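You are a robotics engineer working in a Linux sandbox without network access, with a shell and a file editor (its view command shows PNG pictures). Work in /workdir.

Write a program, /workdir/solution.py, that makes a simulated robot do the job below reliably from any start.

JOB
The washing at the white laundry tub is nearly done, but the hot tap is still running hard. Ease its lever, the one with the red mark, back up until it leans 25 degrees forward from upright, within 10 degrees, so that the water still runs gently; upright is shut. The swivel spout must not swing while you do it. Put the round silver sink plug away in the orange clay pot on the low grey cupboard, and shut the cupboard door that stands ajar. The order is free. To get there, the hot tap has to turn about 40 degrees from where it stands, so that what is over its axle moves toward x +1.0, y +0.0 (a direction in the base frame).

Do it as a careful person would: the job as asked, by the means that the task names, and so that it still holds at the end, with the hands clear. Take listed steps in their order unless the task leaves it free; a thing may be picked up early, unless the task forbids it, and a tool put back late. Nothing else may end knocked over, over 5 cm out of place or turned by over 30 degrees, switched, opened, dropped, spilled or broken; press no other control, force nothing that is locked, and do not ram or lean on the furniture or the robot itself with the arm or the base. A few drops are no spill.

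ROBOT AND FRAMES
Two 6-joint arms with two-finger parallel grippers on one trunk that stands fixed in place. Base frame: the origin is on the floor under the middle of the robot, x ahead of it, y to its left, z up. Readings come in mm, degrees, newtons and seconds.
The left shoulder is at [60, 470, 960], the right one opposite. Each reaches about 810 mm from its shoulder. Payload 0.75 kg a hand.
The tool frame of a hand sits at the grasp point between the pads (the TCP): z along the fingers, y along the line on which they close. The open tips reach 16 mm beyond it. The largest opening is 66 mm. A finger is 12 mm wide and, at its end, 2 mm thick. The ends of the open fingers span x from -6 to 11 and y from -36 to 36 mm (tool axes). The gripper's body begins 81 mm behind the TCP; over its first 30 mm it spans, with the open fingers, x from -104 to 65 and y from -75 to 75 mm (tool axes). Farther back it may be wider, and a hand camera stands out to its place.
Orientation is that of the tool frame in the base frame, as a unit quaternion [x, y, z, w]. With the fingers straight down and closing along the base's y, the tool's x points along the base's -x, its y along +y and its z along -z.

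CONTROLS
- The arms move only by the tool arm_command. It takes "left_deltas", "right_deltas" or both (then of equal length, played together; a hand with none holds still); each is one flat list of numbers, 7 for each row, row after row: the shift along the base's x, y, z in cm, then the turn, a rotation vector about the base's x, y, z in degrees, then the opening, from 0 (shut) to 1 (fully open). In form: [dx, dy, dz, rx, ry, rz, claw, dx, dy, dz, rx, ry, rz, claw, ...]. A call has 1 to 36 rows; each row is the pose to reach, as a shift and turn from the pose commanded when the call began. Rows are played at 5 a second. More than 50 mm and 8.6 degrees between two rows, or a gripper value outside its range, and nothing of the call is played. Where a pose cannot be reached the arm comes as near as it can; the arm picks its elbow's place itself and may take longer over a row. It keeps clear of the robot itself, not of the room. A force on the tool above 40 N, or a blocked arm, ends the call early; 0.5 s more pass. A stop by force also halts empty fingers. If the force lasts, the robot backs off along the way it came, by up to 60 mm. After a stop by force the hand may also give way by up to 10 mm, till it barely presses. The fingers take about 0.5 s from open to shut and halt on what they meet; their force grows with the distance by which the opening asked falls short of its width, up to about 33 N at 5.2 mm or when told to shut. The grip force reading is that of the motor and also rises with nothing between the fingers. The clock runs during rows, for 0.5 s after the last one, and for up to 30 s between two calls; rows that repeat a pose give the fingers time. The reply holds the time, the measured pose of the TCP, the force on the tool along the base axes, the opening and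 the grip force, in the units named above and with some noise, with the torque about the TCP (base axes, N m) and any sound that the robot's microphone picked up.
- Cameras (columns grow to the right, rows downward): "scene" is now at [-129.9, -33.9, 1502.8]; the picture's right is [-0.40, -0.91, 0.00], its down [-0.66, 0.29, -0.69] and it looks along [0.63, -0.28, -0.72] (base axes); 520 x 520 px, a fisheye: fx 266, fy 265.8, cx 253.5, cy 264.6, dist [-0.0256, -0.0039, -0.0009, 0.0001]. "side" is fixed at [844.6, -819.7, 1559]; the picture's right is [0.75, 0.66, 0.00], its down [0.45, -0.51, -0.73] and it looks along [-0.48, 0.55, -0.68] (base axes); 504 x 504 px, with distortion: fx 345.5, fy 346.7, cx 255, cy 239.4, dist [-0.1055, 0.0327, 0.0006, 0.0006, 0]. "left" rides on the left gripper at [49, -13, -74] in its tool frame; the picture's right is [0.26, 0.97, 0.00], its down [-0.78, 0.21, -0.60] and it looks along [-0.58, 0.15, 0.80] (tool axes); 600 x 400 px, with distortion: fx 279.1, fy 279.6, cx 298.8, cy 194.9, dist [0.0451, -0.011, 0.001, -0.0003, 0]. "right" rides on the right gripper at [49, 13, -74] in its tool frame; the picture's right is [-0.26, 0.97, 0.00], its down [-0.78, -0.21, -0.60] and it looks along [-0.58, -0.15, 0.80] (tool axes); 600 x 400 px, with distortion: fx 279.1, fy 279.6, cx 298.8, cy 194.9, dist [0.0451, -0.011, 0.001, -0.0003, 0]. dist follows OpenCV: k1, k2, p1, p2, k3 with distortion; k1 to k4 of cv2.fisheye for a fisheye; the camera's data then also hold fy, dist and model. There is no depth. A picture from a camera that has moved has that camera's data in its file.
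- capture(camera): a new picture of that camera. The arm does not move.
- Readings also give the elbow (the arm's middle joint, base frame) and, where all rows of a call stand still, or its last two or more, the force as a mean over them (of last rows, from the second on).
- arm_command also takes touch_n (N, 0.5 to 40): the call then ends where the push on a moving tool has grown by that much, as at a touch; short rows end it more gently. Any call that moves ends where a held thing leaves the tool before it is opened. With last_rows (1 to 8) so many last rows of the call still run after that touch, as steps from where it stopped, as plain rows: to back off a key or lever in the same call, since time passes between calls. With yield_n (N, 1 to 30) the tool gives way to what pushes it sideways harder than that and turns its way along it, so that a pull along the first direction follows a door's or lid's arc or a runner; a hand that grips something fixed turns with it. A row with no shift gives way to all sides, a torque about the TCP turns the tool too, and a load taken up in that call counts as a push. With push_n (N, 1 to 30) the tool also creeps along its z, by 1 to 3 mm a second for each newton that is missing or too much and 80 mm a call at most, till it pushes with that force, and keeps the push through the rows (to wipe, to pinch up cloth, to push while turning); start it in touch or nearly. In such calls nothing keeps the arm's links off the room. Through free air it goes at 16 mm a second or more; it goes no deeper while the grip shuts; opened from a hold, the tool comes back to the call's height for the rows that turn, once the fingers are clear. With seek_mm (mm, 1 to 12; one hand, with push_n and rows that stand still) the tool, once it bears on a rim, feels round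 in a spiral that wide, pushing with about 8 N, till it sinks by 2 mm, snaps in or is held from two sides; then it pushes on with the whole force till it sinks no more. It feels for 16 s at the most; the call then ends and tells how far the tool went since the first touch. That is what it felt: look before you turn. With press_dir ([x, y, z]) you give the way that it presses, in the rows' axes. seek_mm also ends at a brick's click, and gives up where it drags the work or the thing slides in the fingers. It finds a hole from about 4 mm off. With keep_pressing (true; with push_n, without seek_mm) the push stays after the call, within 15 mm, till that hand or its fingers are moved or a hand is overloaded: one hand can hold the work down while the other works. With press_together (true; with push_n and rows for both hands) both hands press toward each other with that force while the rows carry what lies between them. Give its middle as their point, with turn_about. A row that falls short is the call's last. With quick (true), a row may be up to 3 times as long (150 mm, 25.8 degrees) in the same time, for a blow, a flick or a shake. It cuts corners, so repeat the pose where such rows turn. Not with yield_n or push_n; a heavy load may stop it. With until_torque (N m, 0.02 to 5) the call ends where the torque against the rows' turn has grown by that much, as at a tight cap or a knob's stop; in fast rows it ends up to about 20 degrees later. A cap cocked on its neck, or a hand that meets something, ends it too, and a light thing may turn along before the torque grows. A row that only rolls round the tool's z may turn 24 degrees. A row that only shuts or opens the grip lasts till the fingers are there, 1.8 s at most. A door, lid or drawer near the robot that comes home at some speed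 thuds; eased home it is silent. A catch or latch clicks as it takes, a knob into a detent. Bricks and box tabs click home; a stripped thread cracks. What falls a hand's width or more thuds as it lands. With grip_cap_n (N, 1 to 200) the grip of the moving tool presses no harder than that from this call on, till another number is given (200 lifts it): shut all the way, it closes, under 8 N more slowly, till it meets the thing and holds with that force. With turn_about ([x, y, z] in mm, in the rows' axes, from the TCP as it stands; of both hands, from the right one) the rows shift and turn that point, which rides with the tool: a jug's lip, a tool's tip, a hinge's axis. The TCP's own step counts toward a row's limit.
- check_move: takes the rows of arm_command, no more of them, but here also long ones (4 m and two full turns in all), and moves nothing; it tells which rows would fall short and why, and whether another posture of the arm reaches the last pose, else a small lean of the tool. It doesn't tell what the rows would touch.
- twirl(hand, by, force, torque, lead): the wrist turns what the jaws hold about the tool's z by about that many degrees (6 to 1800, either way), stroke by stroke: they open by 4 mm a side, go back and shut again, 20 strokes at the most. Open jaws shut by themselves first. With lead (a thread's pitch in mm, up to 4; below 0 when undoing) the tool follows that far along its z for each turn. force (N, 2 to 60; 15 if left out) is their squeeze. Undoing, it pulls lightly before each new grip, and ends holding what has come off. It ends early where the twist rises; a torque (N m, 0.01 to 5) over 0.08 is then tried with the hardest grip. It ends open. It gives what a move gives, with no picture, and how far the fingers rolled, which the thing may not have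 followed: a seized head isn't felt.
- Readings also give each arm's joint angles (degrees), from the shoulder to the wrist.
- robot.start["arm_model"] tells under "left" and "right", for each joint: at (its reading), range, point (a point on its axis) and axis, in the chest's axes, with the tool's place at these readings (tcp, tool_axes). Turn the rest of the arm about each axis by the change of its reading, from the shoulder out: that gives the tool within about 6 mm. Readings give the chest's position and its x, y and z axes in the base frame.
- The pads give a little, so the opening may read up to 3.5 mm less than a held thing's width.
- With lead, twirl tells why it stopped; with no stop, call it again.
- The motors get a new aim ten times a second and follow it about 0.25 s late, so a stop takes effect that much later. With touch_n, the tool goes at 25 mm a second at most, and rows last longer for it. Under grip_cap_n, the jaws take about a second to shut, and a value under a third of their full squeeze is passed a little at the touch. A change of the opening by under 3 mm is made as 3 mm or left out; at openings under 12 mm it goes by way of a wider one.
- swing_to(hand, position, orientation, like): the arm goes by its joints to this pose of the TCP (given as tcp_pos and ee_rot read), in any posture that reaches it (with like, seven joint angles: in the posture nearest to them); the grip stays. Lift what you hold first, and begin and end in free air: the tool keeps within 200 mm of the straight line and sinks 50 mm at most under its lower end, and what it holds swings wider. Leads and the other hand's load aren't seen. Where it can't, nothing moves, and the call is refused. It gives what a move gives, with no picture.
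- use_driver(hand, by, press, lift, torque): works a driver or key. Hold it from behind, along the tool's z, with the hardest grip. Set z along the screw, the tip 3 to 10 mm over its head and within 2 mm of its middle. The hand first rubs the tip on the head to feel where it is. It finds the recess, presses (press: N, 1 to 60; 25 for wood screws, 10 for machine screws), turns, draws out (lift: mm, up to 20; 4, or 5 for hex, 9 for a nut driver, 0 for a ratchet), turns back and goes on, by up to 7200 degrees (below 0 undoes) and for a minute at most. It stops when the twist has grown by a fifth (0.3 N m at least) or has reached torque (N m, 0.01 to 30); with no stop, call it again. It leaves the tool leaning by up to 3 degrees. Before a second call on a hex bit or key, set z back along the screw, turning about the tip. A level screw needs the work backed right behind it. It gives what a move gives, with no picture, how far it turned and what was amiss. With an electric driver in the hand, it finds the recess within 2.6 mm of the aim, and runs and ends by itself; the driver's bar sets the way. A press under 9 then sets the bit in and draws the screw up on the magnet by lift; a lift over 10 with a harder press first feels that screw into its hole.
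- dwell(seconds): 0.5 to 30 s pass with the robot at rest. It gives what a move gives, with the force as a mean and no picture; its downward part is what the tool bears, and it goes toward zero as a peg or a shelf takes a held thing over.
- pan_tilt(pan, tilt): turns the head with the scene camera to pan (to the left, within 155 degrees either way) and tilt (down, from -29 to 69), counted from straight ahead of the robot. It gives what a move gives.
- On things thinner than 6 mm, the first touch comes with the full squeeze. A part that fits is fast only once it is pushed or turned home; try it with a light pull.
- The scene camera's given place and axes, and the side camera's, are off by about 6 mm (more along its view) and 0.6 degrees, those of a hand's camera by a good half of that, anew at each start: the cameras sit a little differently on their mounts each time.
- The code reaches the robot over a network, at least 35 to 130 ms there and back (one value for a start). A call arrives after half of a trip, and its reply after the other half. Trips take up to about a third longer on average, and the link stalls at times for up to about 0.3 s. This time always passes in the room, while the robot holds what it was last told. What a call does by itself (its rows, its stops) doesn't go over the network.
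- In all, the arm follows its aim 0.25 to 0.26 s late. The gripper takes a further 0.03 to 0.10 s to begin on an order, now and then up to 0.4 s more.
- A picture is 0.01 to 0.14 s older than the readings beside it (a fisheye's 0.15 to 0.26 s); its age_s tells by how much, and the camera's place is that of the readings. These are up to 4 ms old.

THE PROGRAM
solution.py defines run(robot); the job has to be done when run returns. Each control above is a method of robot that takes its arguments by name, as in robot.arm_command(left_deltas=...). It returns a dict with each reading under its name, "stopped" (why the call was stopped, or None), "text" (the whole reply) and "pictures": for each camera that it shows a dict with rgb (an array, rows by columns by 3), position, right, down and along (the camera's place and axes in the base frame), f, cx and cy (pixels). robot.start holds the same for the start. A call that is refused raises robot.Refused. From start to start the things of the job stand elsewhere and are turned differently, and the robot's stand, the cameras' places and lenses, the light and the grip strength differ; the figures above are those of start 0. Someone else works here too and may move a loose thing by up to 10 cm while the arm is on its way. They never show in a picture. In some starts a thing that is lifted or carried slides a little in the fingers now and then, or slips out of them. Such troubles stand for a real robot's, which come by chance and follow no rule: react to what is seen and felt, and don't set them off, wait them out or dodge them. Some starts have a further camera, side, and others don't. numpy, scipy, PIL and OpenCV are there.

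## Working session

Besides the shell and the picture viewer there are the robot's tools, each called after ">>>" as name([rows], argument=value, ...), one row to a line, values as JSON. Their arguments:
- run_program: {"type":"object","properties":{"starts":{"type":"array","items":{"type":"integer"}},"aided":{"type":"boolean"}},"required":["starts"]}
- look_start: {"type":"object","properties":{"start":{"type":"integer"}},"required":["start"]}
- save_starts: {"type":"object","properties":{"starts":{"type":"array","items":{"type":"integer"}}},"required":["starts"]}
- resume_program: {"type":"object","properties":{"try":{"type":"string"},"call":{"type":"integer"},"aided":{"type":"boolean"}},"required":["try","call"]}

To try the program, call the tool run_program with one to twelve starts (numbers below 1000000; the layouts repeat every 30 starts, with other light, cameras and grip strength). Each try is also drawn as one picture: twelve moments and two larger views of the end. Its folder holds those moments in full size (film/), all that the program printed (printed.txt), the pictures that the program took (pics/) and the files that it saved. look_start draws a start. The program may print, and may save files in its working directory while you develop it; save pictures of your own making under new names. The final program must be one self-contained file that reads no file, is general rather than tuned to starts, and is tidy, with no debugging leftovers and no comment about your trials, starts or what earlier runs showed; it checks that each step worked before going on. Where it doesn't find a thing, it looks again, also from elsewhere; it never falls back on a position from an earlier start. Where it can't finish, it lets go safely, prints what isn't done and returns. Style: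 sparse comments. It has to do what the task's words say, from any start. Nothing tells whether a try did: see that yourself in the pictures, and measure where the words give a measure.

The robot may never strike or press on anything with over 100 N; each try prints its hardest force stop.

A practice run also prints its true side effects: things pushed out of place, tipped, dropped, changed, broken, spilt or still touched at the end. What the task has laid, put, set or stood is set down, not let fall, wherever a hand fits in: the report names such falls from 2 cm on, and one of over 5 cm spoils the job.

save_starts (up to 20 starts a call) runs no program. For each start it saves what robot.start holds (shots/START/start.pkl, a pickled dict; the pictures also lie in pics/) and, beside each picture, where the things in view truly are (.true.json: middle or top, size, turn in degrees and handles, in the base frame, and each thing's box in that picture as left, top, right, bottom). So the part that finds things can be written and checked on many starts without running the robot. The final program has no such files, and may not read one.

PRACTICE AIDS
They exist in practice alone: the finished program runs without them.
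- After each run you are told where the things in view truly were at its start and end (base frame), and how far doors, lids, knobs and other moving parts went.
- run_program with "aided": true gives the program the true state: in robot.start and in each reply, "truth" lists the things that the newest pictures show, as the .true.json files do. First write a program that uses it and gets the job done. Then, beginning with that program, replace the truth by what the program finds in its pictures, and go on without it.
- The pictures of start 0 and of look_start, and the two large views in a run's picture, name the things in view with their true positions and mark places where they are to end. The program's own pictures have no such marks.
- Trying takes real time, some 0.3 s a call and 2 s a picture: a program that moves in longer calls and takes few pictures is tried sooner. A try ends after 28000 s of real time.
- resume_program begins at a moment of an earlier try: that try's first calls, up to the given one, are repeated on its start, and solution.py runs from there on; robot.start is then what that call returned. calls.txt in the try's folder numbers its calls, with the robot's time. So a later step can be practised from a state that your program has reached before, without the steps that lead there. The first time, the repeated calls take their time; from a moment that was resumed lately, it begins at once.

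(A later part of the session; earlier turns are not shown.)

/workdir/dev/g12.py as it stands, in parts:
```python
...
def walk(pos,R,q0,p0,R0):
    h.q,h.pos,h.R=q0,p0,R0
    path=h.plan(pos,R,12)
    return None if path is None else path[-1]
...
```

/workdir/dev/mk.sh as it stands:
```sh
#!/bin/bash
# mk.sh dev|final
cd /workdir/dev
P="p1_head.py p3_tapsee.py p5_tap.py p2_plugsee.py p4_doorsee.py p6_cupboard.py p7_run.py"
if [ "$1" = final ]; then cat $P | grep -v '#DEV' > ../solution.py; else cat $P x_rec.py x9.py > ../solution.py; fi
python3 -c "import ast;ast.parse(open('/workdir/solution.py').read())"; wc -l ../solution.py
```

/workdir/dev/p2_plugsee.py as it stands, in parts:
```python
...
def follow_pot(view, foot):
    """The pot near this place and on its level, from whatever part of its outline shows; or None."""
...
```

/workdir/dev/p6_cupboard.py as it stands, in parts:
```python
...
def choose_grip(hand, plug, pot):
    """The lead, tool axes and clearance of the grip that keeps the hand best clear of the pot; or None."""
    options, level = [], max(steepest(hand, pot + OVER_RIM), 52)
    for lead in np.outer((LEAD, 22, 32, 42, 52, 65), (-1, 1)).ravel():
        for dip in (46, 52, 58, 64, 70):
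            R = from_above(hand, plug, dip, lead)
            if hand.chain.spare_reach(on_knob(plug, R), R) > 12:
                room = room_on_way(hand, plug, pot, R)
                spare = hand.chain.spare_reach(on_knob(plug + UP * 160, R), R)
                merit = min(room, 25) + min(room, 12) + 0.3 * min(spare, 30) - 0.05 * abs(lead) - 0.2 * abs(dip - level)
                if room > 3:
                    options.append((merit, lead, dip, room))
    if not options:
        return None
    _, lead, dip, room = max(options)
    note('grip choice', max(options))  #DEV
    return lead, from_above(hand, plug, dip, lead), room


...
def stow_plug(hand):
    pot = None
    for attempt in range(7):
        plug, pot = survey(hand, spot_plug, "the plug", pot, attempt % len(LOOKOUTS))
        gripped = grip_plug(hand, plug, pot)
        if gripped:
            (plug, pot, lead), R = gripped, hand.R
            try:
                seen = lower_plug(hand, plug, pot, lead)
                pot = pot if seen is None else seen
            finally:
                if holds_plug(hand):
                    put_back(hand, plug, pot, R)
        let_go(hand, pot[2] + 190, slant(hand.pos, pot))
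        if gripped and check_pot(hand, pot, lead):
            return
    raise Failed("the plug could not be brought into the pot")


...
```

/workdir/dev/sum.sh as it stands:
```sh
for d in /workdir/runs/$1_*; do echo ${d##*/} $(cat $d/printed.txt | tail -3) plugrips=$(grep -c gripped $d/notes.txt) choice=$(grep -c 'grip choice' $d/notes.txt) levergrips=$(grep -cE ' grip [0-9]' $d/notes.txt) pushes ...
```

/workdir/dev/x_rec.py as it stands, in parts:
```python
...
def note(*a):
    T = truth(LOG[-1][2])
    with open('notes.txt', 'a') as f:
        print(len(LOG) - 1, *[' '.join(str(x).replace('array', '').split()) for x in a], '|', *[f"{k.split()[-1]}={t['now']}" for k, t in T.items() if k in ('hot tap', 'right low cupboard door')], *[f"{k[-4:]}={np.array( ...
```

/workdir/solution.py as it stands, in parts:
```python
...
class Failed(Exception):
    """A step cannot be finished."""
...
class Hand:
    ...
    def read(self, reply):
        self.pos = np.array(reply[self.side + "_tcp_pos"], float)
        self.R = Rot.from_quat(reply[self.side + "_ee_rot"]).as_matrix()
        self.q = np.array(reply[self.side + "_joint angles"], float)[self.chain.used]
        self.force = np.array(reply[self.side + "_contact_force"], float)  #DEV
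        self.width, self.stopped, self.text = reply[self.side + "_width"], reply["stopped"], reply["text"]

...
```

```bash
cd /workdir/dev; python3 - <<'E'
s=open('p6_cupboard.py').read()
a="                merit = min(room, 25) + min(room, 12) + 0.3 * min(spare, 30) - 0.05 * abs(lead) - 0.2 * abs(dip - level)\n"
assert a in s
print(len(a))
s=s.replace('raise Failed("the plug could not be brought into the pot")','raise Failed("the plug could not be gripped clear of the pot, or would not stay in the fingers")') if False else s
open('p6_cupboard.py','w').write(s)
E
./mk.sh final; awk 'length>120{print FILENAME": "FNR": "length}' ../solution.py; python3 -m pyflakes ../solution.py 2>&1 | head; sed -n '/^# -* the plug$/,$p' ../solution.py
```

```text
121
990 ../solution.py
python3.13: No module named pyflakes
# ---------------------------------------------------------------- the plug

KNOB_IN_TOOL = np.array([2.0, 0, 6.5])
OVER_RIM = UP * (POT_HEIGHT + 18)
LEAD, LET_GO, EASY_REACH = 12, 0.42, 26.0


def box(*spans):
    grid = np.meshgrid(*(np.linspace(a, b, int((b - a) / 8) + 2) for a, b in spans))
    return np.stack(grid, -1).reshape(-1, 3)


def clearance(pos, R, claw, pot):
    """The least distance between the pot's wall and the hand at this place, or at any of these places."""
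    body = np.vstack([*finger_corners(66 * claw, np.arange(0, 98, 3)),
                      box((-104, 30), (-75, 75), (-111, -81)), box((30, 68), (-33, 7), (-111, -64))])
    points = (np.reshape(pos, (-1, 1, 3)) + body @ R.T - pot).reshape(-1, 3)
    section = np.c_[np.hypot(points[:, 0], points[:, 1]), points[:, 2]] - [POT_OUTSIDE[0] - 3.5, 0]
    wall = np.array([POT_RADIUS - POT_OUTSIDE[0], POT_HEIGHT - 3])
    nearest = np.clip(section @ wall / (wall @ wall), 0, 1)[:, None] * wall
    return np.linalg.norm(section - nearest, axis=1).min() - 4


def on_knob(foot, R):
    """Where the TCP is when it holds the plug's knob with the plug's foot here."""
    return foot + UP * KNOB_Z - R @ KNOB_IN_TOOL


def slant(point, pot):
    """The way up from this point, per mm of height. Beside the pot it leans away from the flaring wall."""
    out = (point - pot) * [1, 1, 0]
    gap = np.linalg.norm(out)
    return UP + unit(out) * (125 - gap) / OVER_RIM[2] if POT_RADIUS < gap < 125 else UP


def above(hand, plug, pot, R, height):
    """The place at this height on the way to the plug and back: clear of the pot, and within easy reach."""
    foot = plug + height * slant(plug, pot)
    spare = min(hand.chain.spare_reach(on_knob(plug, R), R), EASY_REACH)
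    return foot + hand.chain.draw_in(on_knob(foot, R), R, spare)


def room_on_way(hand, plug, pot, R):
    """The open hand's clearance all the way down to the plug."""
    return clearance([on_knob(above(hand, plug, pot, R, height), R) for height in range(0, 130, 6)], R, 1.0, pot)


def steepest(hand, foot):
    """The steepest dip that holds the plug here with the elbow still bent, which keeps the force reading low."""
    spare = {}
    for dip in range(76, 29, -2):
        R = from_above(hand, foot, dip, LEAD)
        spare[dip] = min(hand.chain.spare_reach(on_knob(foot, R), R), EASY_REACH)
    return max(spare, key=spare.get)


def choose_grip(hand, plug, pot):
    """The lead, tool axes and clearance of the grip that keeps the hand best clear of the pot; or None."""
    options, level = [], max(steepest(hand, pot + OVER_RIM), 52)
    for lead in np.outer((LEAD, 22, 32, 42, 52, 65), (-1, 1)).ravel():
        for dip in (46, 52, 58, 64, 70):
            R = from_above(hand, plug, dip, lead)
            if hand.chain.spare_reach(on_knob(plug, R), R) > 12:
                room = room_on_way(hand, plug, pot, R)
                spare = hand.chain.spare_reach(on_knob(plug + UP * 160, R), R)
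                merit = min(room, 25) + min(room, 12) + 0.3 * min(spare, 30) - 0.05 * abs(lead) - 0.2 * abs(dip - level)
                if room > 3:
                    options.append((merit, lead, dip, room))
    if not options:
        return None
    _, lead, dip, room = max(options)
    return lead, from_above(hand, plug, dip, lead), room


def grip_plug(hand, plug, pot):
    """Come down on the plug's knob and grip it. Gives the plug, the pot and the hand's lead, or None."""
    for _ in range(4):
        grip = choose_grip(hand, plug, pot)
        if grip is None:
            return None
        lead, R, planned = grip
        hand.swing(on_knob(above(hand, plug, pot, R, 160), R), R)
        for height in (110, 50, 18, 0, 0):
            view = hand.look()
            before, plug = plug, find_plug(view, plug, 150)
            if plug is None:
                return None
            pot = np.r_[pot[:2], plug[2]]
            seen = follow_pot(view, pot)
            pot = pot if seen is None else seen
            room = room_on_way(hand, plug, pot, R)
            if np.linalg.norm((plug - before)[:2]) > 10 + height / 6 or room < np.clip(planned - 6, 3, 12):
                break
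            if not hand.move(on_knob(above(hand, plug, pot, R, height), R), R, step=12, within=3 + height / 20):
                break
        else:
            hand.set_claw(0.0)
            return (plug, pot, lead) if holds_plug(hand) else None
        hand.rise(plug[2] + 180, slant(hand.pos, pot))
    return None


def holds_plug(hand):
    return hand.claw == 0 and 8 < hand.width < 30


def carry(hand, foot, R, **options):
    """Bring the held plug's foot to this place. False if the plug is lost or the way is blocked."""
    for _ in range(2):
        arrived = hand.move(on_knob(foot, R), R, **options)
        if arrived or not holds_plug(hand):
            break
    return arrived and holds_plug(hand)


def pot_beside_plug(hand, pot):
    view = hand.look()
    knob = hand.pos + hand.R @ KNOB_IN_TOOL
    view.hide(knob - UP * (KNOB_Z - PLUG_RIM_Z) + CIRCLE * (PLUG_RADIUS + 3))
    seen = follow_pot(view, pot)
    return seen


def lower_plug(hand, plug, pot, lead):
    """Lift the plug over the pot, lower it as far as the hand fits in and let go. Gives the pot, or None."""
    if not carry(hand, above(hand, plug, pot, hand.R, OVER_RIM[2]), hand.R, step=12):
        return None
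    for _ in range(4):
        R = from_above(hand, pot, steepest(hand, pot + OVER_RIM), np.sign(lead) * LEAD)
        depths = (h for h in range(12, 110, 2) if clearance(on_knob(pot + UP * h, R), R, LET_GO, pot) > 7)
        stages = ((OVER_RIM, 12, 3), (UP * (POT_HEIGHT - 12), 7, 3), (UP * next(depths, 110), 7, 4.5))
        for height, step, within in stages:
            if not carry(hand, pot + height, R, step=step, within=within):
                return None
            seen = pot_beside_plug(hand, pot)
            before, pot = pot, pot if seen is None else seen
            if np.linalg.norm(pot - before) > 10 or (seen is None and height is OVER_RIM):
                break
        else:
            hand.set_claw(LET_GO)
            return pot
        hand.rise(on_knob(pot + OVER_RIM, R)[2])
        if seen is None:
            carry(hand, pot + OVER_RIM + UP * 50 - 90 * unit(R[:, 2] * [1, 1, 0]), R)
            pot = pot_beside_plug(hand, pot)
            if pot is None:
                break
    return None


def put_back(hand, plug, pot, R):
    """Set the plug down where it was taken from."""
    hand.rise(on_knob(plug + OVER_RIM, R)[2], slant(hand.pos, pot))
    if carry(hand, above(hand, plug, pot, R, OVER_RIM[2]), R):
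        carry(hand, plug, R, step=8)


def check_pot(hand, pot, lead):
    """Look into the pot from above: is the plug in it?"""
    for height in (170, 220):
        R = from_above(hand, pot, min(steepest(hand, pot + UP * height), 56), np.sign(lead) * LEAD)
        hand.move(on_knob(pot + UP * height, R) - 10 * R[:, 2], R, within=12)
        view = hand.look()
        seen = follow_pot(view, pot)
        if seen is not None:
            pot = seen
            if plug_in_pot(view, pot):
                return True
    return False


def let_go(hand, z, way=UP):
    """Open the fingers a little, rise to this height, and open them fully there."""
    if hand.claw < LET_GO:
        hand.set_claw(LET_GO)
    hand.rise(z, way)
    hand.set_claw(1.0)


def stow_plug(hand):
    pot = None
    for attempt in range(7):
        plug, pot = survey(hand, spot_plug, "the plug", pot, attempt % len(LOOKOUTS))
        gripped = grip_plug(hand, plug, pot)
        if gripped:
            (plug, pot, lead), R = gripped, hand.R
            try:
                seen = lower_plug(hand, plug, pot, lead)
                pot = pot if seen is None else seen
            finally:
                if holds_plug(hand):
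                    put_back(hand, plug, pot, R)
        let_go(hand, pot[2] + 190, slant(hand.pos, pot))
        if gripped and check_pot(hand, pot, lead):
            return
    raise Failed("the plug could not be brought into the pot")


def leave_cupboard(hand):
    """Let go, rise clear of the cupboard and return to the first lookout."""
    offset, dip = LOOKOUTS[0]
    if hand.claw < 1 or hand.pos[2] < hand.chain.shoulder[2]:
        let_go(hand, hand.chain.shoulder[2] + 30)
    hand.swing(hand.chain.shoulder + offset, aim(0, dip))


# ---------------------------------------------------------------- the job

def run(robot):
    left, right = Hand(robot, "left"), Hand(robot, "right")
    for hand in (left, right):
        hand.calibrate()
    for hand, step, leave, task in ((right, ease_tap, leave_tap, "ease the hot tap back"),
                                    (left, shut_door, leave_cupboard, "shut the cupboard door"),
                                    (left, stow_plug, leave_cupboard, "put the plug into the pot")):
        for action, name in ((step, task), (leave, f"draw the {hand.side} hand back")):
            try:
                action(hand)
            except (Failed, robot.Refused) as why:
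                print(f"Not done: {name} ({why})")
```

```bash
cd /workdir/dev; python3 - <<'E'
s=open('p6_cupboard.py').read()
a='''    seen = follow_pot(view, pot)
    note('pot', seen, getattr(view, 'dbg', None))  #DEV
    return seen
'''
assert a in s
s=s.replace(a,"    return follow_pot(view, pot)\n")
open('p6_cupboard.py','w').write(s)
E
./mk.sh dev
```

```text
1038 ../solution.py
```

>>> run_program(starts=[300,302,307,310,312,314,316,321,325,326,329,331])

```text
start 300: the program ran to its end; ended at 113 s after 70 calls; force stops 0; side effects: none; picture: runs/028_start300/film.png
truly, at the start (base frame, mm): hot tap middle [815.0, -417.0, 919.0], turned to 65.0 degrees (shut 0.0, open 85.0); plug middle [646.0, 213.0, 813.0], turned -54.0 degrees; clay pot middle [614.0, 60.0, 858.0], turned 180.0 degrees; right low cupboard door middle [391.0, 46.0, 441.0], turned to 25.0 degrees (shut 0.0, open 108.0); tap spout middle [756.0, -480.0, 1130.0], turned to 0.0 degrees (shut 0.0, open 60.0)
truly, at the end (base frame, mm): hot tap middle [826.0, -417.0, 929.0], turned to 22.4 degrees (shut 0.0, open 85.0); plug middle [613.0, 60.0, 821.0], turned -65.0 degrees; clay pot middle [614.0, 60.0, 858.0], turned 180.0 degrees; right low cupboard door middle [476.0, 61.0, 441.0], turned to 0.0 degrees (shut 0.0, open 108.0); tap spout middle [756.0, -480.0, 1130.0], turned to 0.0 degrees (shut 0.0, open 60.0); sponge middle [614.0, -50.0, 816.0]
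truly, parts that move: hot tap turns from 0 (shut) to 85 (open) degrees: 65 at the start, 22.4 to 65.1 on the way, 22.4 at the end; right low cupboard door turns from 0 (shut) to 108 (open) degrees: 25 at the start, 0 to 25 on the way, 0 at the end; tap spout turns from 0 (shut) to 60 (open) degrees: 0 at the start, 0 to 0 on the way, 0 at the end; cold tap turns from 0 (shut) to 85 (open) degrees: 0 at the start, 0 to 0 on the way, 0 at the end

start 302: the program ran to its end; ended at 110 s after 76 calls; force stops 0; side effects: none; picture: runs/028_start302/film.png
truly, at the start (base frame, mm): hot tap middle [815.0, -416.0, 919.0], turned to 65.0 degrees (shut 0.0, open 85.0); plug middle [618.0, 199.0, 813.0], turned -12.0 degrees; clay pot middle [591.0, 60.0, 858.0], turned -180.0 degrees; right low cupboard door middle [391.0, 46.0, 441.0], turned to 25.0 degrees (shut 0.0, open 108.0); tap spout middle [756.0, -480.0, 1130.0], turned to 0.0 degrees (shut 0.0, open 60.0); sponge middle [591.0, -50.0, 816.0]
truly, at the end (base frame, mm): hot tap middle [826.0, -416.0, 929.0], turned to 23.1 degrees (shut 0.0, open 85.0); plug middle [591.0, 60.0, 821.0], turned -26.0 degrees; clay pot middle [591.0, 60.0, 858.0], turned -180.0 degrees; right low cupboard door middle [476.0, 61.0, 441.0], turned to -0.0 degrees (shut 0.0, open 108.0); tap spout middle [756.0, -480.0, 1130.0], turned to 0.0 degrees (shut 0.0, open 60.0); sponge middle [591.0, -50.0, 816.0]
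truly, parts that move: hot tap turns from 0 (shut) to 85 (open) degrees: 65 at the start, 23.1 to 65 on the way, 23.1 at the end; right low cupboard door turns from 0 (shut) to 108 (open) degrees: 25 at the start, -0 to 25 on the way, -0 at the end; tap spout turns from 0 (shut) to 60 (open) degrees: 0 at the start, 0 to 0 on the way, 0 at the end; cold tap turns from 0 (shut) to 85 (open) degrees: 0 at the start, 0 to 0 on the way, 0 at the end

start 307: the program ran to its end; ended at 114 s after 74 calls; force stops 0; side effects: none; picture: runs/028_start307/film.png
truly, at the start (base frame, mm): hot tap middle [815.0, -417.0, 919.0], turned to 65.0 degrees (shut 0.0, open 85.0); plug middle [630.0, 192.0, 813.0], turned -126.0 degrees; clay pot middle [595.0, 60.0, 858.0], turned 180.0 degrees; right low cupboard door middle [391.0, 46.0, 441.0], turned to 25.0 degrees (shut 0.0, open 108.0); tap spout middle [756.0, -480.0, 1130.0], turned to 0.0 degrees (shut 0.0, open 60.0)
truly, at the end (base frame, mm): hot tap middle [825.0, -417.0, 929.0], turned to 25.3 degrees (shut 0.0, open 85.0); plug middle [595.0, 60.0, 821.0], turned -133.0 degrees; clay pot middle [595.0, 60.0, 858.0], turned 180.0 degrees; right low cupboard door middle [476.0, 61.0, 441.0], turned to 0.0 degrees (shut 0.0, open 108.0); tap spout middle [756.0, -480.0, 1130.0], turned to 0.0 degrees (shut 0.0, open 60.0); sponge middle [595.0, -50.0, 816.0]
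truly, parts that move: hot tap turns from 0 (shut) to 85 (open) degrees: 65 at the start, 25.3 to 65 on the way, 25.3 at the end; right low cupboard door turns from 0 (shut) to 108 (open) degrees: 25 at the start, 0 to 25 on the way, 0 at the end; tap spout turns from 0 (shut) to 60 (open) degrees: 0 at the start, 0 to 0 on the way, 0 at the end; cold tap turns from 0 (shut) to 85 (open) degrees: 0 at the start, 0 to 0 on the way, 0 at the end

start 310: the program ran to its end; ended at 111 s after 73 calls; force stops 0; side effects: none; picture: runs/028_start310/film.png
truly, at the start (base frame, mm): hot tap middle [815.0, -417.0, 919.0], turned to 65.0 degrees (shut 0.0, open 85.0); plug middle [624.0, 188.0, 813.0], turned 37.0 degrees; clay pot middle [592.0, 60.0, 858.0], turned 180.0 degrees; right low cupboard door middle [391.0, 46.0, 441.0], turned to 25.0 degrees (shut 0.0, open 108.0); tap spout middle [756.0, -480.0, 1130.0], turned to 0.0 degrees (shut 0.0, open 60.0)
truly, at the end (base frame, mm): hot tap middle [826.0, -417.0, 929.0], turned to 22.2 degrees (shut 0.0, open 85.0); plug middle [592.0, 60.0, 821.0], turned 25.0 degrees; clay pot middle [592.0, 60.0, 858.0], turned -179.0 degrees; right low cupboard door middle [476.0, 61.0, 441.0], turned to 0.0 degrees (shut 0.0, open 108.0); tap spout middle [756.0, -480.0, 1130.0], turned to 0.0 degrees (shut 0.0, open 60.0); sponge middle [592.0, -50.0, 816.0]
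truly, parts that move: hot tap turns from 0 (shut) to 85 (open) degrees: 65 at the start, 22.2 to 65 on the way, 22.2 at the end; right low cupboard door turns from 0 (shut) to 108 (open) degrees: 25 at the start, 0 to 25 on the way, 0 at the end; tap spout turns from 0 (shut) to 60 (open) degrees: 0 at the start, 0 to 0 on the way, 0 at the end; cold tap turns from 0 (shut) to 85 (open) degrees: 0 at the start, 0 to 0 on the way, 0 at the end; left low cupboard door turns from 0 (shut) to 108 (open) degrees: 0 at the start, 0 to 0 on the way, 0 at the end

start 312: the program ran to its end; ended at 125 s after 82 calls; force stops 0; side effects: none; picture: runs/028_start312/film.png
truly, at the start (base frame, mm): hot tap middle [815.0, -466.0, 919.0], turned to 65.0 degrees (shut 0.0, open 85.0); plug middle [629.0, 133.0, 813.0], turned 28.0 degrees; clay pot middle [586.0, 10.0, 858.0], turned -180.0 degrees; right low cupboard door middle [391.0, -4.0, 441.0], turned to 25.0 degrees (shut 0.0, open 108.0); tap spout middle [756.0, -530.0, 1130.0], turned to 0.0 degrees (shut 0.0, open 60.0)
truly, at the end (base frame, mm): hot tap middle [825.0, -466.0, 929.0], turned to 25.9 degrees (shut 0.0, open 85.0); plug middle [586.0, 10.0, 821.0], turned 20.0 degrees; clay pot middle [586.0, 10.0, 858.0], turned 180.0 degrees; right low cupboard door middle [476.0, 11.0, 441.0], turned to -0.0 degrees (shut 0.0, open 108.0); tap spout middle [756.0, -530.0, 1130.0], turned to 0.0 degrees (shut 0.0, open 60.0); sponge middle [586.0, -100.0, 816.0]
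truly, parts that move: hot tap turns from 0 (shut) to 85 (open) degrees: 65 at the start, 25.9 to 65 on the way, 25.9 at the end; right low cupboard door turns from 0 (shut) to 108 (open) degrees: 25 at the start, -0 to 25 on the way, -0 at the end; tap spout turns from 0 (shut) to 60 (open) degrees: 0 at the start, 0 to 0 on the way, 0 at the end; cold tap turns from 0 (shut) to 85 (open) degrees: 0 at the start, 0 to 0 on the way, 0 at the end

start 314: the program ran to its end; ended at 121 s after 81 calls; force stops 0; side effects: none; picture: runs/028_start314/film.png
truly, at the start (base frame, mm): hot tap middle [815.0, -417.0, 919.0], turned to 65.0 degrees (shut 0.0, open 85.0); plug middle [602.0, 172.0, 813.0], turned -88.0 degrees; clay pot middle [618.0, 60.0, 858.0], turned 180.0 degrees; right low cupboard door middle [391.0, 46.0, 441.0], turned to 25.0 degrees (shut 0.0, open 108.0); tap spout middle [756.0, -480.0, 1130.0], turned to 0.0 degrees (shut 0.0, open 60.0)
truly, at the end (base frame, mm): hot tap middle [825.0, -417.0, 929.0], turned to 26.0 degrees (shut 0.0, open 85.0); plug middle [617.0, 60.0, 821.0], turned -90.0 degrees; clay pot middle [618.0, 60.0, 858.0], turned 180.0 degrees; right low cupboard door middle [476.0, 61.0, 441.0], turned to 0.0 degrees (shut 0.0, open 108.0); tap spout middle [756.0, -480.0, 1130.0], turned to 0.0 degrees (shut 0.0, open 60.0)
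truly, parts that move: hot tap turns from 0 (shut) to 85 (open) degrees: 65 at the start, 26 to 65 on the way, 26 at the end; right low cupboard door turns from 0 (shut) to 108 (open) degrees: 25 at the start, 0 to 25 on the way, 0 at the end; tap spout turns from 0 (shut) to 60 (open) degrees: 0 at the start, 0 to 0 on the way, 0 at the end; cold tap turns from 0 (shut) to 85 (open) degrees: 0 at the start, 0 to 0 on the way, 0 at the end; left low cupboard door turns from 0 (shut) to 108 (open) degrees: 0 at the start, 0 to 0 on the way, 0 at the end

start 316: the program ran to its end; ended at 110 s after 76 calls; force stops 0; side effects: none; picture: runs/028_start316/film.png
truly, at the start (base frame, mm): hot tap middle [815.0, -417.0, 919.0], turned to 65.0 degrees (shut 0.0, open 85.0); plug middle [618.0, 193.0, 813.0], turned 58.0 degrees; clay pot middle [602.0, 60.0, 858.0], turned 180.0 degrees; right low cupboard door middle [391.0, 46.0, 441.0], turned to 25.0 degrees (shut 0.0, open 108.0); tap spout middle [756.0, -480.0, 1130.0], turned to 0.0 degrees (shut 0.0, open 60.0)
truly, at the end (base frame, mm): hot tap middle [825.0, -417.0, 929.0], turned to 24.5 degrees (shut 0.0, open 85.0); plug middle [602.0, 60.0, 821.0], turned 50.0 degrees; clay pot middle [602.0, 60.0, 858.0], turned 180.0 degrees; right low cupboard door middle [476.0, 61.0, 441.0], turned to -0.0 degrees (shut 0.0, open 108.0); tap spout middle [756.0, -480.0, 1130.0], turned to 0.0 degrees (shut 0.0, open 60.0); sponge middle [602.0, -50.0, 816.0]
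truly, parts that move: hot tap turns from 0 (shut) to 85 (open) degrees: 65 at the start, 24.5 to 65.1 on the way, 24.5 at the end; right low cupboard door turns from 0 (shut) to 108 (open) degrees: 25 at the start, -0 to 25 on the way, -0 at the end; tap spout turns from 0 (shut) to 60 (open) degrees: 0 at the start, 0 to 0 on the way, 0 at the end; cold tap turns from 0 (shut) to 85 (open) degrees: 0 at the start, 0 to 0 on the way, 0 at the end

start 321: the program ran to its end; ended at 112 s after 78 calls; force stops 0; side effects: none; picture: runs/028_start321/film.png
truly, at the start (base frame, mm): hot tap middle [815.0, -417.0, 919.0], turned to 65.0 degrees (shut 0.0, open 85.0); plug middle [644.0, 198.0, 813.0], turned -156.0 degrees; clay pot middle [608.0, 60.0, 858.0], turned 180.0 degrees; right low cupboard door middle [391.0, 46.0, 441.0], turned to 25.0 degrees (shut 0.0, open 108.0); tap spout middle [756.0, -480.0, 1130.0], turned to 0.0 degrees (shut 0.0, open 60.0)
truly, at the end (base frame, mm): hot tap middle [825.0, -417.0, 929.0], turned to 24.7 degrees (shut 0.0, open 85.0); plug middle [608.0, 60.0, 821.0], turned -166.0 degrees; clay pot middle [608.0, 60.0, 858.0], turned 180.0 degrees; right low cupboard door middle [476.0, 61.0, 441.0], turned to 0.0 degrees (shut 0.0, open 108.0); tap spout middle [756.0, -480.0, 1130.0], turned to 0.0 degrees (shut 0.0, open 60.0); sponge middle [608.0, -50.0, 816.0]
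truly, parts that move: hot tap turns from 0 (shut) to 85 (open) degrees: 65 at the start, 24.7 to 65 on the way, 24.7 at the end; right low cupboard door turns from 0 (shut) to 108 (open) degrees: 25 at the start, 0 to 25 on the way, 0 at the end; tap spout turns from 0 (shut) to 60 (open) degrees: 0 at the start, 0 to 0 on the way, 0 at the end; cold tap turns from 0 (shut) to 85 (open) degrees: 0 at the start, 0 to 0 on the way, 0 at the end

start 325: the program ran to its end; ended at 112 s after 75 calls; force stops 0; side effects: none; picture: runs/028_start325/film.png
truly, at the start (base frame, mm): hot tap middle [815.0, -416.0, 919.0], turned to 65.0 degrees (shut 0.0, open 85.0); plug middle [671.0, 194.0, 813.0], turned 130.0 degrees; clay pot middle [640.0, 60.0, 858.0], turned -180.0 degrees; right low cupboard door middle [391.0, 46.0, 441.0], turned to 25.0 degrees (shut 0.0, open 108.0); tap spout middle [756.0, -480.0, 1130.0], turned to 0.0 degrees (shut 0.0, open 60.0)
truly, at the end (base frame, mm): hot tap middle [827.0, -416.0, 929.0], turned to 20.9 degrees (shut 0.0, open 85.0); plug middle [641.0, 60.0, 821.0], turned 120.0 degrees; clay pot middle [640.0, 61.0, 858.0], turned -180.0 degrees; right low cupboard door middle [476.0, 61.0, 441.0], turned to 0.0 degrees (shut 0.0, open 108.0); tap spout middle [756.0, -480.0, 1130.0], turned to 0.0 degrees (shut 0.0, open 60.0)
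truly, parts that move: hot tap turns from 0 (shut) to 85 (open) degrees: 65 at the start, 20.9 to 65 on the way, 20.9 at the end; right low cupboard door turns from 0 (shut) to 108 (open) degrees: 25 at the start, 0 to 25 on the way, 0 at the end; tap spout turns from 0 (shut) to 60 (open) degrees: 0 at the start, 0 to 0 on the way, 0 at the end; cold tap turns from 0 (shut) to 85 (open) degrees: 0 at the start, 0 to 0 on the way, 0 at the end

start 326: the program ran to its end; ended at 112 s after 79 calls; force stops 0; side effects: none; picture: runs/028_start326/film.png
truly, at the start (base frame, mm): hot tap middle [815.0, -416.0, 919.0], turned to 65.0 degrees (shut 0.0, open 85.0); plug middle [638.0, 192.0, 813.0], turned 0.0 degrees; clay pot middle [628.0, 60.0, 858.0], turned -180.0 degrees; right low cupboard door middle [391.0, 46.0, 441.0], turned to 25.0 degrees (shut 0.0, open 108.0); tap spout middle [756.0, -480.0, 1130.0], turned to 0.0 degrees (shut 0.0, open 60.0)
truly, at the end (base frame, mm): hot tap middle [826.0, -416.0, 929.0], turned to 23.6 degrees (shut 0.0, open 85.0); plug middle [629.0, 61.0, 821.0], turned -5.0 degrees; clay pot middle [629.0, 62.0, 858.0], turned 179.0 degrees; right low cupboard door middle [476.0, 61.0, 441.0], turned to 0.0 degrees (shut 0.0, open 108.0); tap spout middle [756.0, -480.0, 1130.0], turned to 0.0 degrees (shut 0.0, open 60.0)
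truly, parts that move: hot tap turns from 0 (shut) to 85 (open) degrees: 65 at the start, 23.6 to 65 on the way, 23.6 at the end; right low cupboard door turns from 0 (shut) to 108 (open) degrees: 25 at the start, 0 to 25 on the way, 0 at the end; tap spout turns from 0 (shut) to 60 (open) degrees: 0 at the start, 0 to 0 on the way, 0 at the end; cold tap turns from 0 (shut) to 85 (open) degrees: 0 at the start, 0 to 0 on the way, 0 at the end

start 329: the program ran to its end; ended at 144 s after 99 calls; force stops 0; side effects: none; picture: runs/028_start329/film.png
truly, at the start (base frame, mm): hot tap middle [815.0, -367.0, 919.0], turned to 65.0 degrees (shut 0.0, open 85.0); plug middle [569.0, 256.0, 813.0], turned 42.0 degrees; clay pot middle [570.0, 84.0, 858.0], turned 180.0 degrees; right low cupboard door middle [391.0, 96.0, 441.0], turned to 25.0 degrees (shut 0.0, open 108.0); tap spout middle [756.0, -430.0, 1130.0], turned to 0.0 degrees (shut 0.0, open 60.0); sponge middle [570.0, -26.0, 816.0]
truly, at the end (base frame, mm): hot tap middle [825.0, -367.0, 929.0], turned to 24.3 degrees (shut 0.0, open 85.0); plug middle [572.0, 86.0, 821.0], turned 58.0 degrees; clay pot middle [571.0, 86.0, 858.0], turned 179.0 degrees; right low cupboard door middle [476.0, 111.0, 441.0], turned to 0.0 degrees (shut 0.0, open 108.0); tap spout middle [756.0, -430.0, 1130.0], turned to -0.0 degrees (shut 0.0, open 60.0); sponge middle [570.0, -26.0, 816.0]
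truly, parts that move: hot tap turns from 0 (shut) to 85 (open) degrees: 65 at the start, 17.5 to 65 on the way, 24.3 at the end; right low cupboard door turns from 0 (shut) to 108 (open) degrees: 25 at the start, 0 to 25 on the way, 0 at the end; tap spout turns from 0 (shut) to 60 (open) degrees: 0 at the start, 0 to 0 on the way, -0 at the end; cold tap turns from 0 (shut) to 85 (open) degrees: 0 at the start, 0 to 0 on the way, 0 at the end

start 331: the program ran to its end; ended at 117 s after 77 calls; force stops 0; side effects: none; picture: runs/028_start331/film.png
truly, at the start (base frame, mm): hot tap middle [815.0, -467.0, 919.0], turned to 65.0 degrees (shut 0.0, open 85.0); plug middle [513.0, 110.0, 813.0], turned 87.0 degrees; clay pot middle [634.0, 10.0, 858.0], turned 180.0 degrees; right low cupboard door middle [391.0, -4.0, 441.0], turned to 25.0 degrees (shut 0.0, open 108.0); tap spout middle [756.0, -530.0, 1130.0], turned to 0.0 degrees (shut 0.0, open 60.0)
truly, at the end (base frame, mm): hot tap middle [826.0, -467.0, 929.0], turned to 23.5 degrees (shut 0.0, open 85.0); plug middle [633.0, 10.0, 821.0], turned 85.0 degrees; clay pot middle [633.0, 10.0, 858.0], turned -178.0 degrees; right low cupboard door middle [476.0, 11.0, 441.0], turned to 0.0 degrees (shut 0.0, open 108.0); tap spout middle [756.0, -530.0, 1130.0], turned to 0.0 degrees (shut 0.0, open 60.0)
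truly, parts that move: hot tap turns from 0 (shut) to 85 (open) degrees: 65 at the start, 23.5 to 65 on the way, 23.5 at the end; right low cupboard door turns from 0 (shut) to 108 (open) degrees: 25 at the start, 0 to 25 on the way, 0 at the end; tap spout turns from 0 (shut) to 60 (open) degrees: 0 at the start, 0 to 0 on the way, 0 at the end; cold tap turns from 0 (shut) to 85 (open) degrees: 0 at the start, 0 to 0 on the way, 0 at the end
```

```bash
cd /workdir/dev; bash sum.sh 028; grep -c short /workdir/runs/028_*/notes.txt | tr '\n' ' ' | sed 's#/workdir/runs/028_##g; s#/notes.txt##g'; echo; ./mk.sh final; cp ../solution.py final_v2.py; awk 'length>120{print FNR": "length}' ../solution.py; grep -nE "DEV|note\(|pickle|open\(|truth|dbg|votes =|trial" ../solution.py; python3 - <<'E'
import ast
t=ast.parse(open('/workdir/solution.py').read())
defs={n.name for n in ast.walk(t) if isinstance(n,(ast.FunctionDef,ast.ClassDef))}|{n.id for n in ast.walk(t) if isinstance(n,ast.Name) and isinstance(n.ctx,ast.Store)}|{n.attr for n in ast.walk(t) if isinstance(n,ast.Attribute) and isinstance(n.ctx,ast.Store)}
used={n.id for n in ast.walk(t) if isinstance(n,ast.Name) and isinstance(n.ctx,ast.Load)}|{n.attr for n in ast.walk(t) if isinstance(n,ast.Attribute) and isinstance(n.ctx,ast.Load)}
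print('unused',defs-used)
E
```

```text
028_start300 plugrips=1 choice=1 levergrips=1 pushes=1 checks=0.76 0
028_start302 plugrips=1 choice=1 levergrips=1 pushes=1 checks=0.79 0
028_start307 plugrips=1 choice=1 levergrips=1 pushes=1 checks=0.72 0
028_start310 plugrips=1 choice=1 levergrips=1 pushes=1 checks=0.67 0
028_start312 plugrips=1 choice=3 levergrips=1 pushes=1 checks=0.68 0
028_start314 plugrips=1 choice=2 levergrips=1 pushes=1 checks=0.67 0
028_start316 plugrips=1 choice=2 levergrips=1 pushes=1 checks=0.68 0
028_start321 plugrips=1 choice=2 levergrips=1 pushes=1 checks=0.63 0
028_start325 plugrips=1 choice=1 levergrips=1 pushes=1 checks=0.76 0
028_start326 plugrips=1 choice=2 levergrips=1 pushes=1 checks=0.72 0
028_start329 plugrips=1 choice=3 levergrips=2 pushes=1 checks=0.75 0
028_start331 plugrips=1 choice=2 levergrips=1 pushes=1 checks=0.68 0
start300:0 start302:0 start307:0 start310:0 start312:0 start314:0 start316:0 start321:0 start325:0 start326:0 start329:0 start331:0 
989 ../solution.py
577:    votes = 0
581:        votes = np.maximum(votes, cv2.filter2D(gx * weight, -1, ring * x) + cv2.filter2D(gy * weight, -1, ring * y))
582:    peaks = np.argwhere((votes == cv2.dilate(votes, np.ones((15, 15)))) & (votes > 0.5))
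644:        votes = np.tanh(20 * contrast(lambda *mm: np.array([np.roll(flat, -d // 2, 0) for d in mm]))) - 0.35
unused {'_', '__init__'}
```

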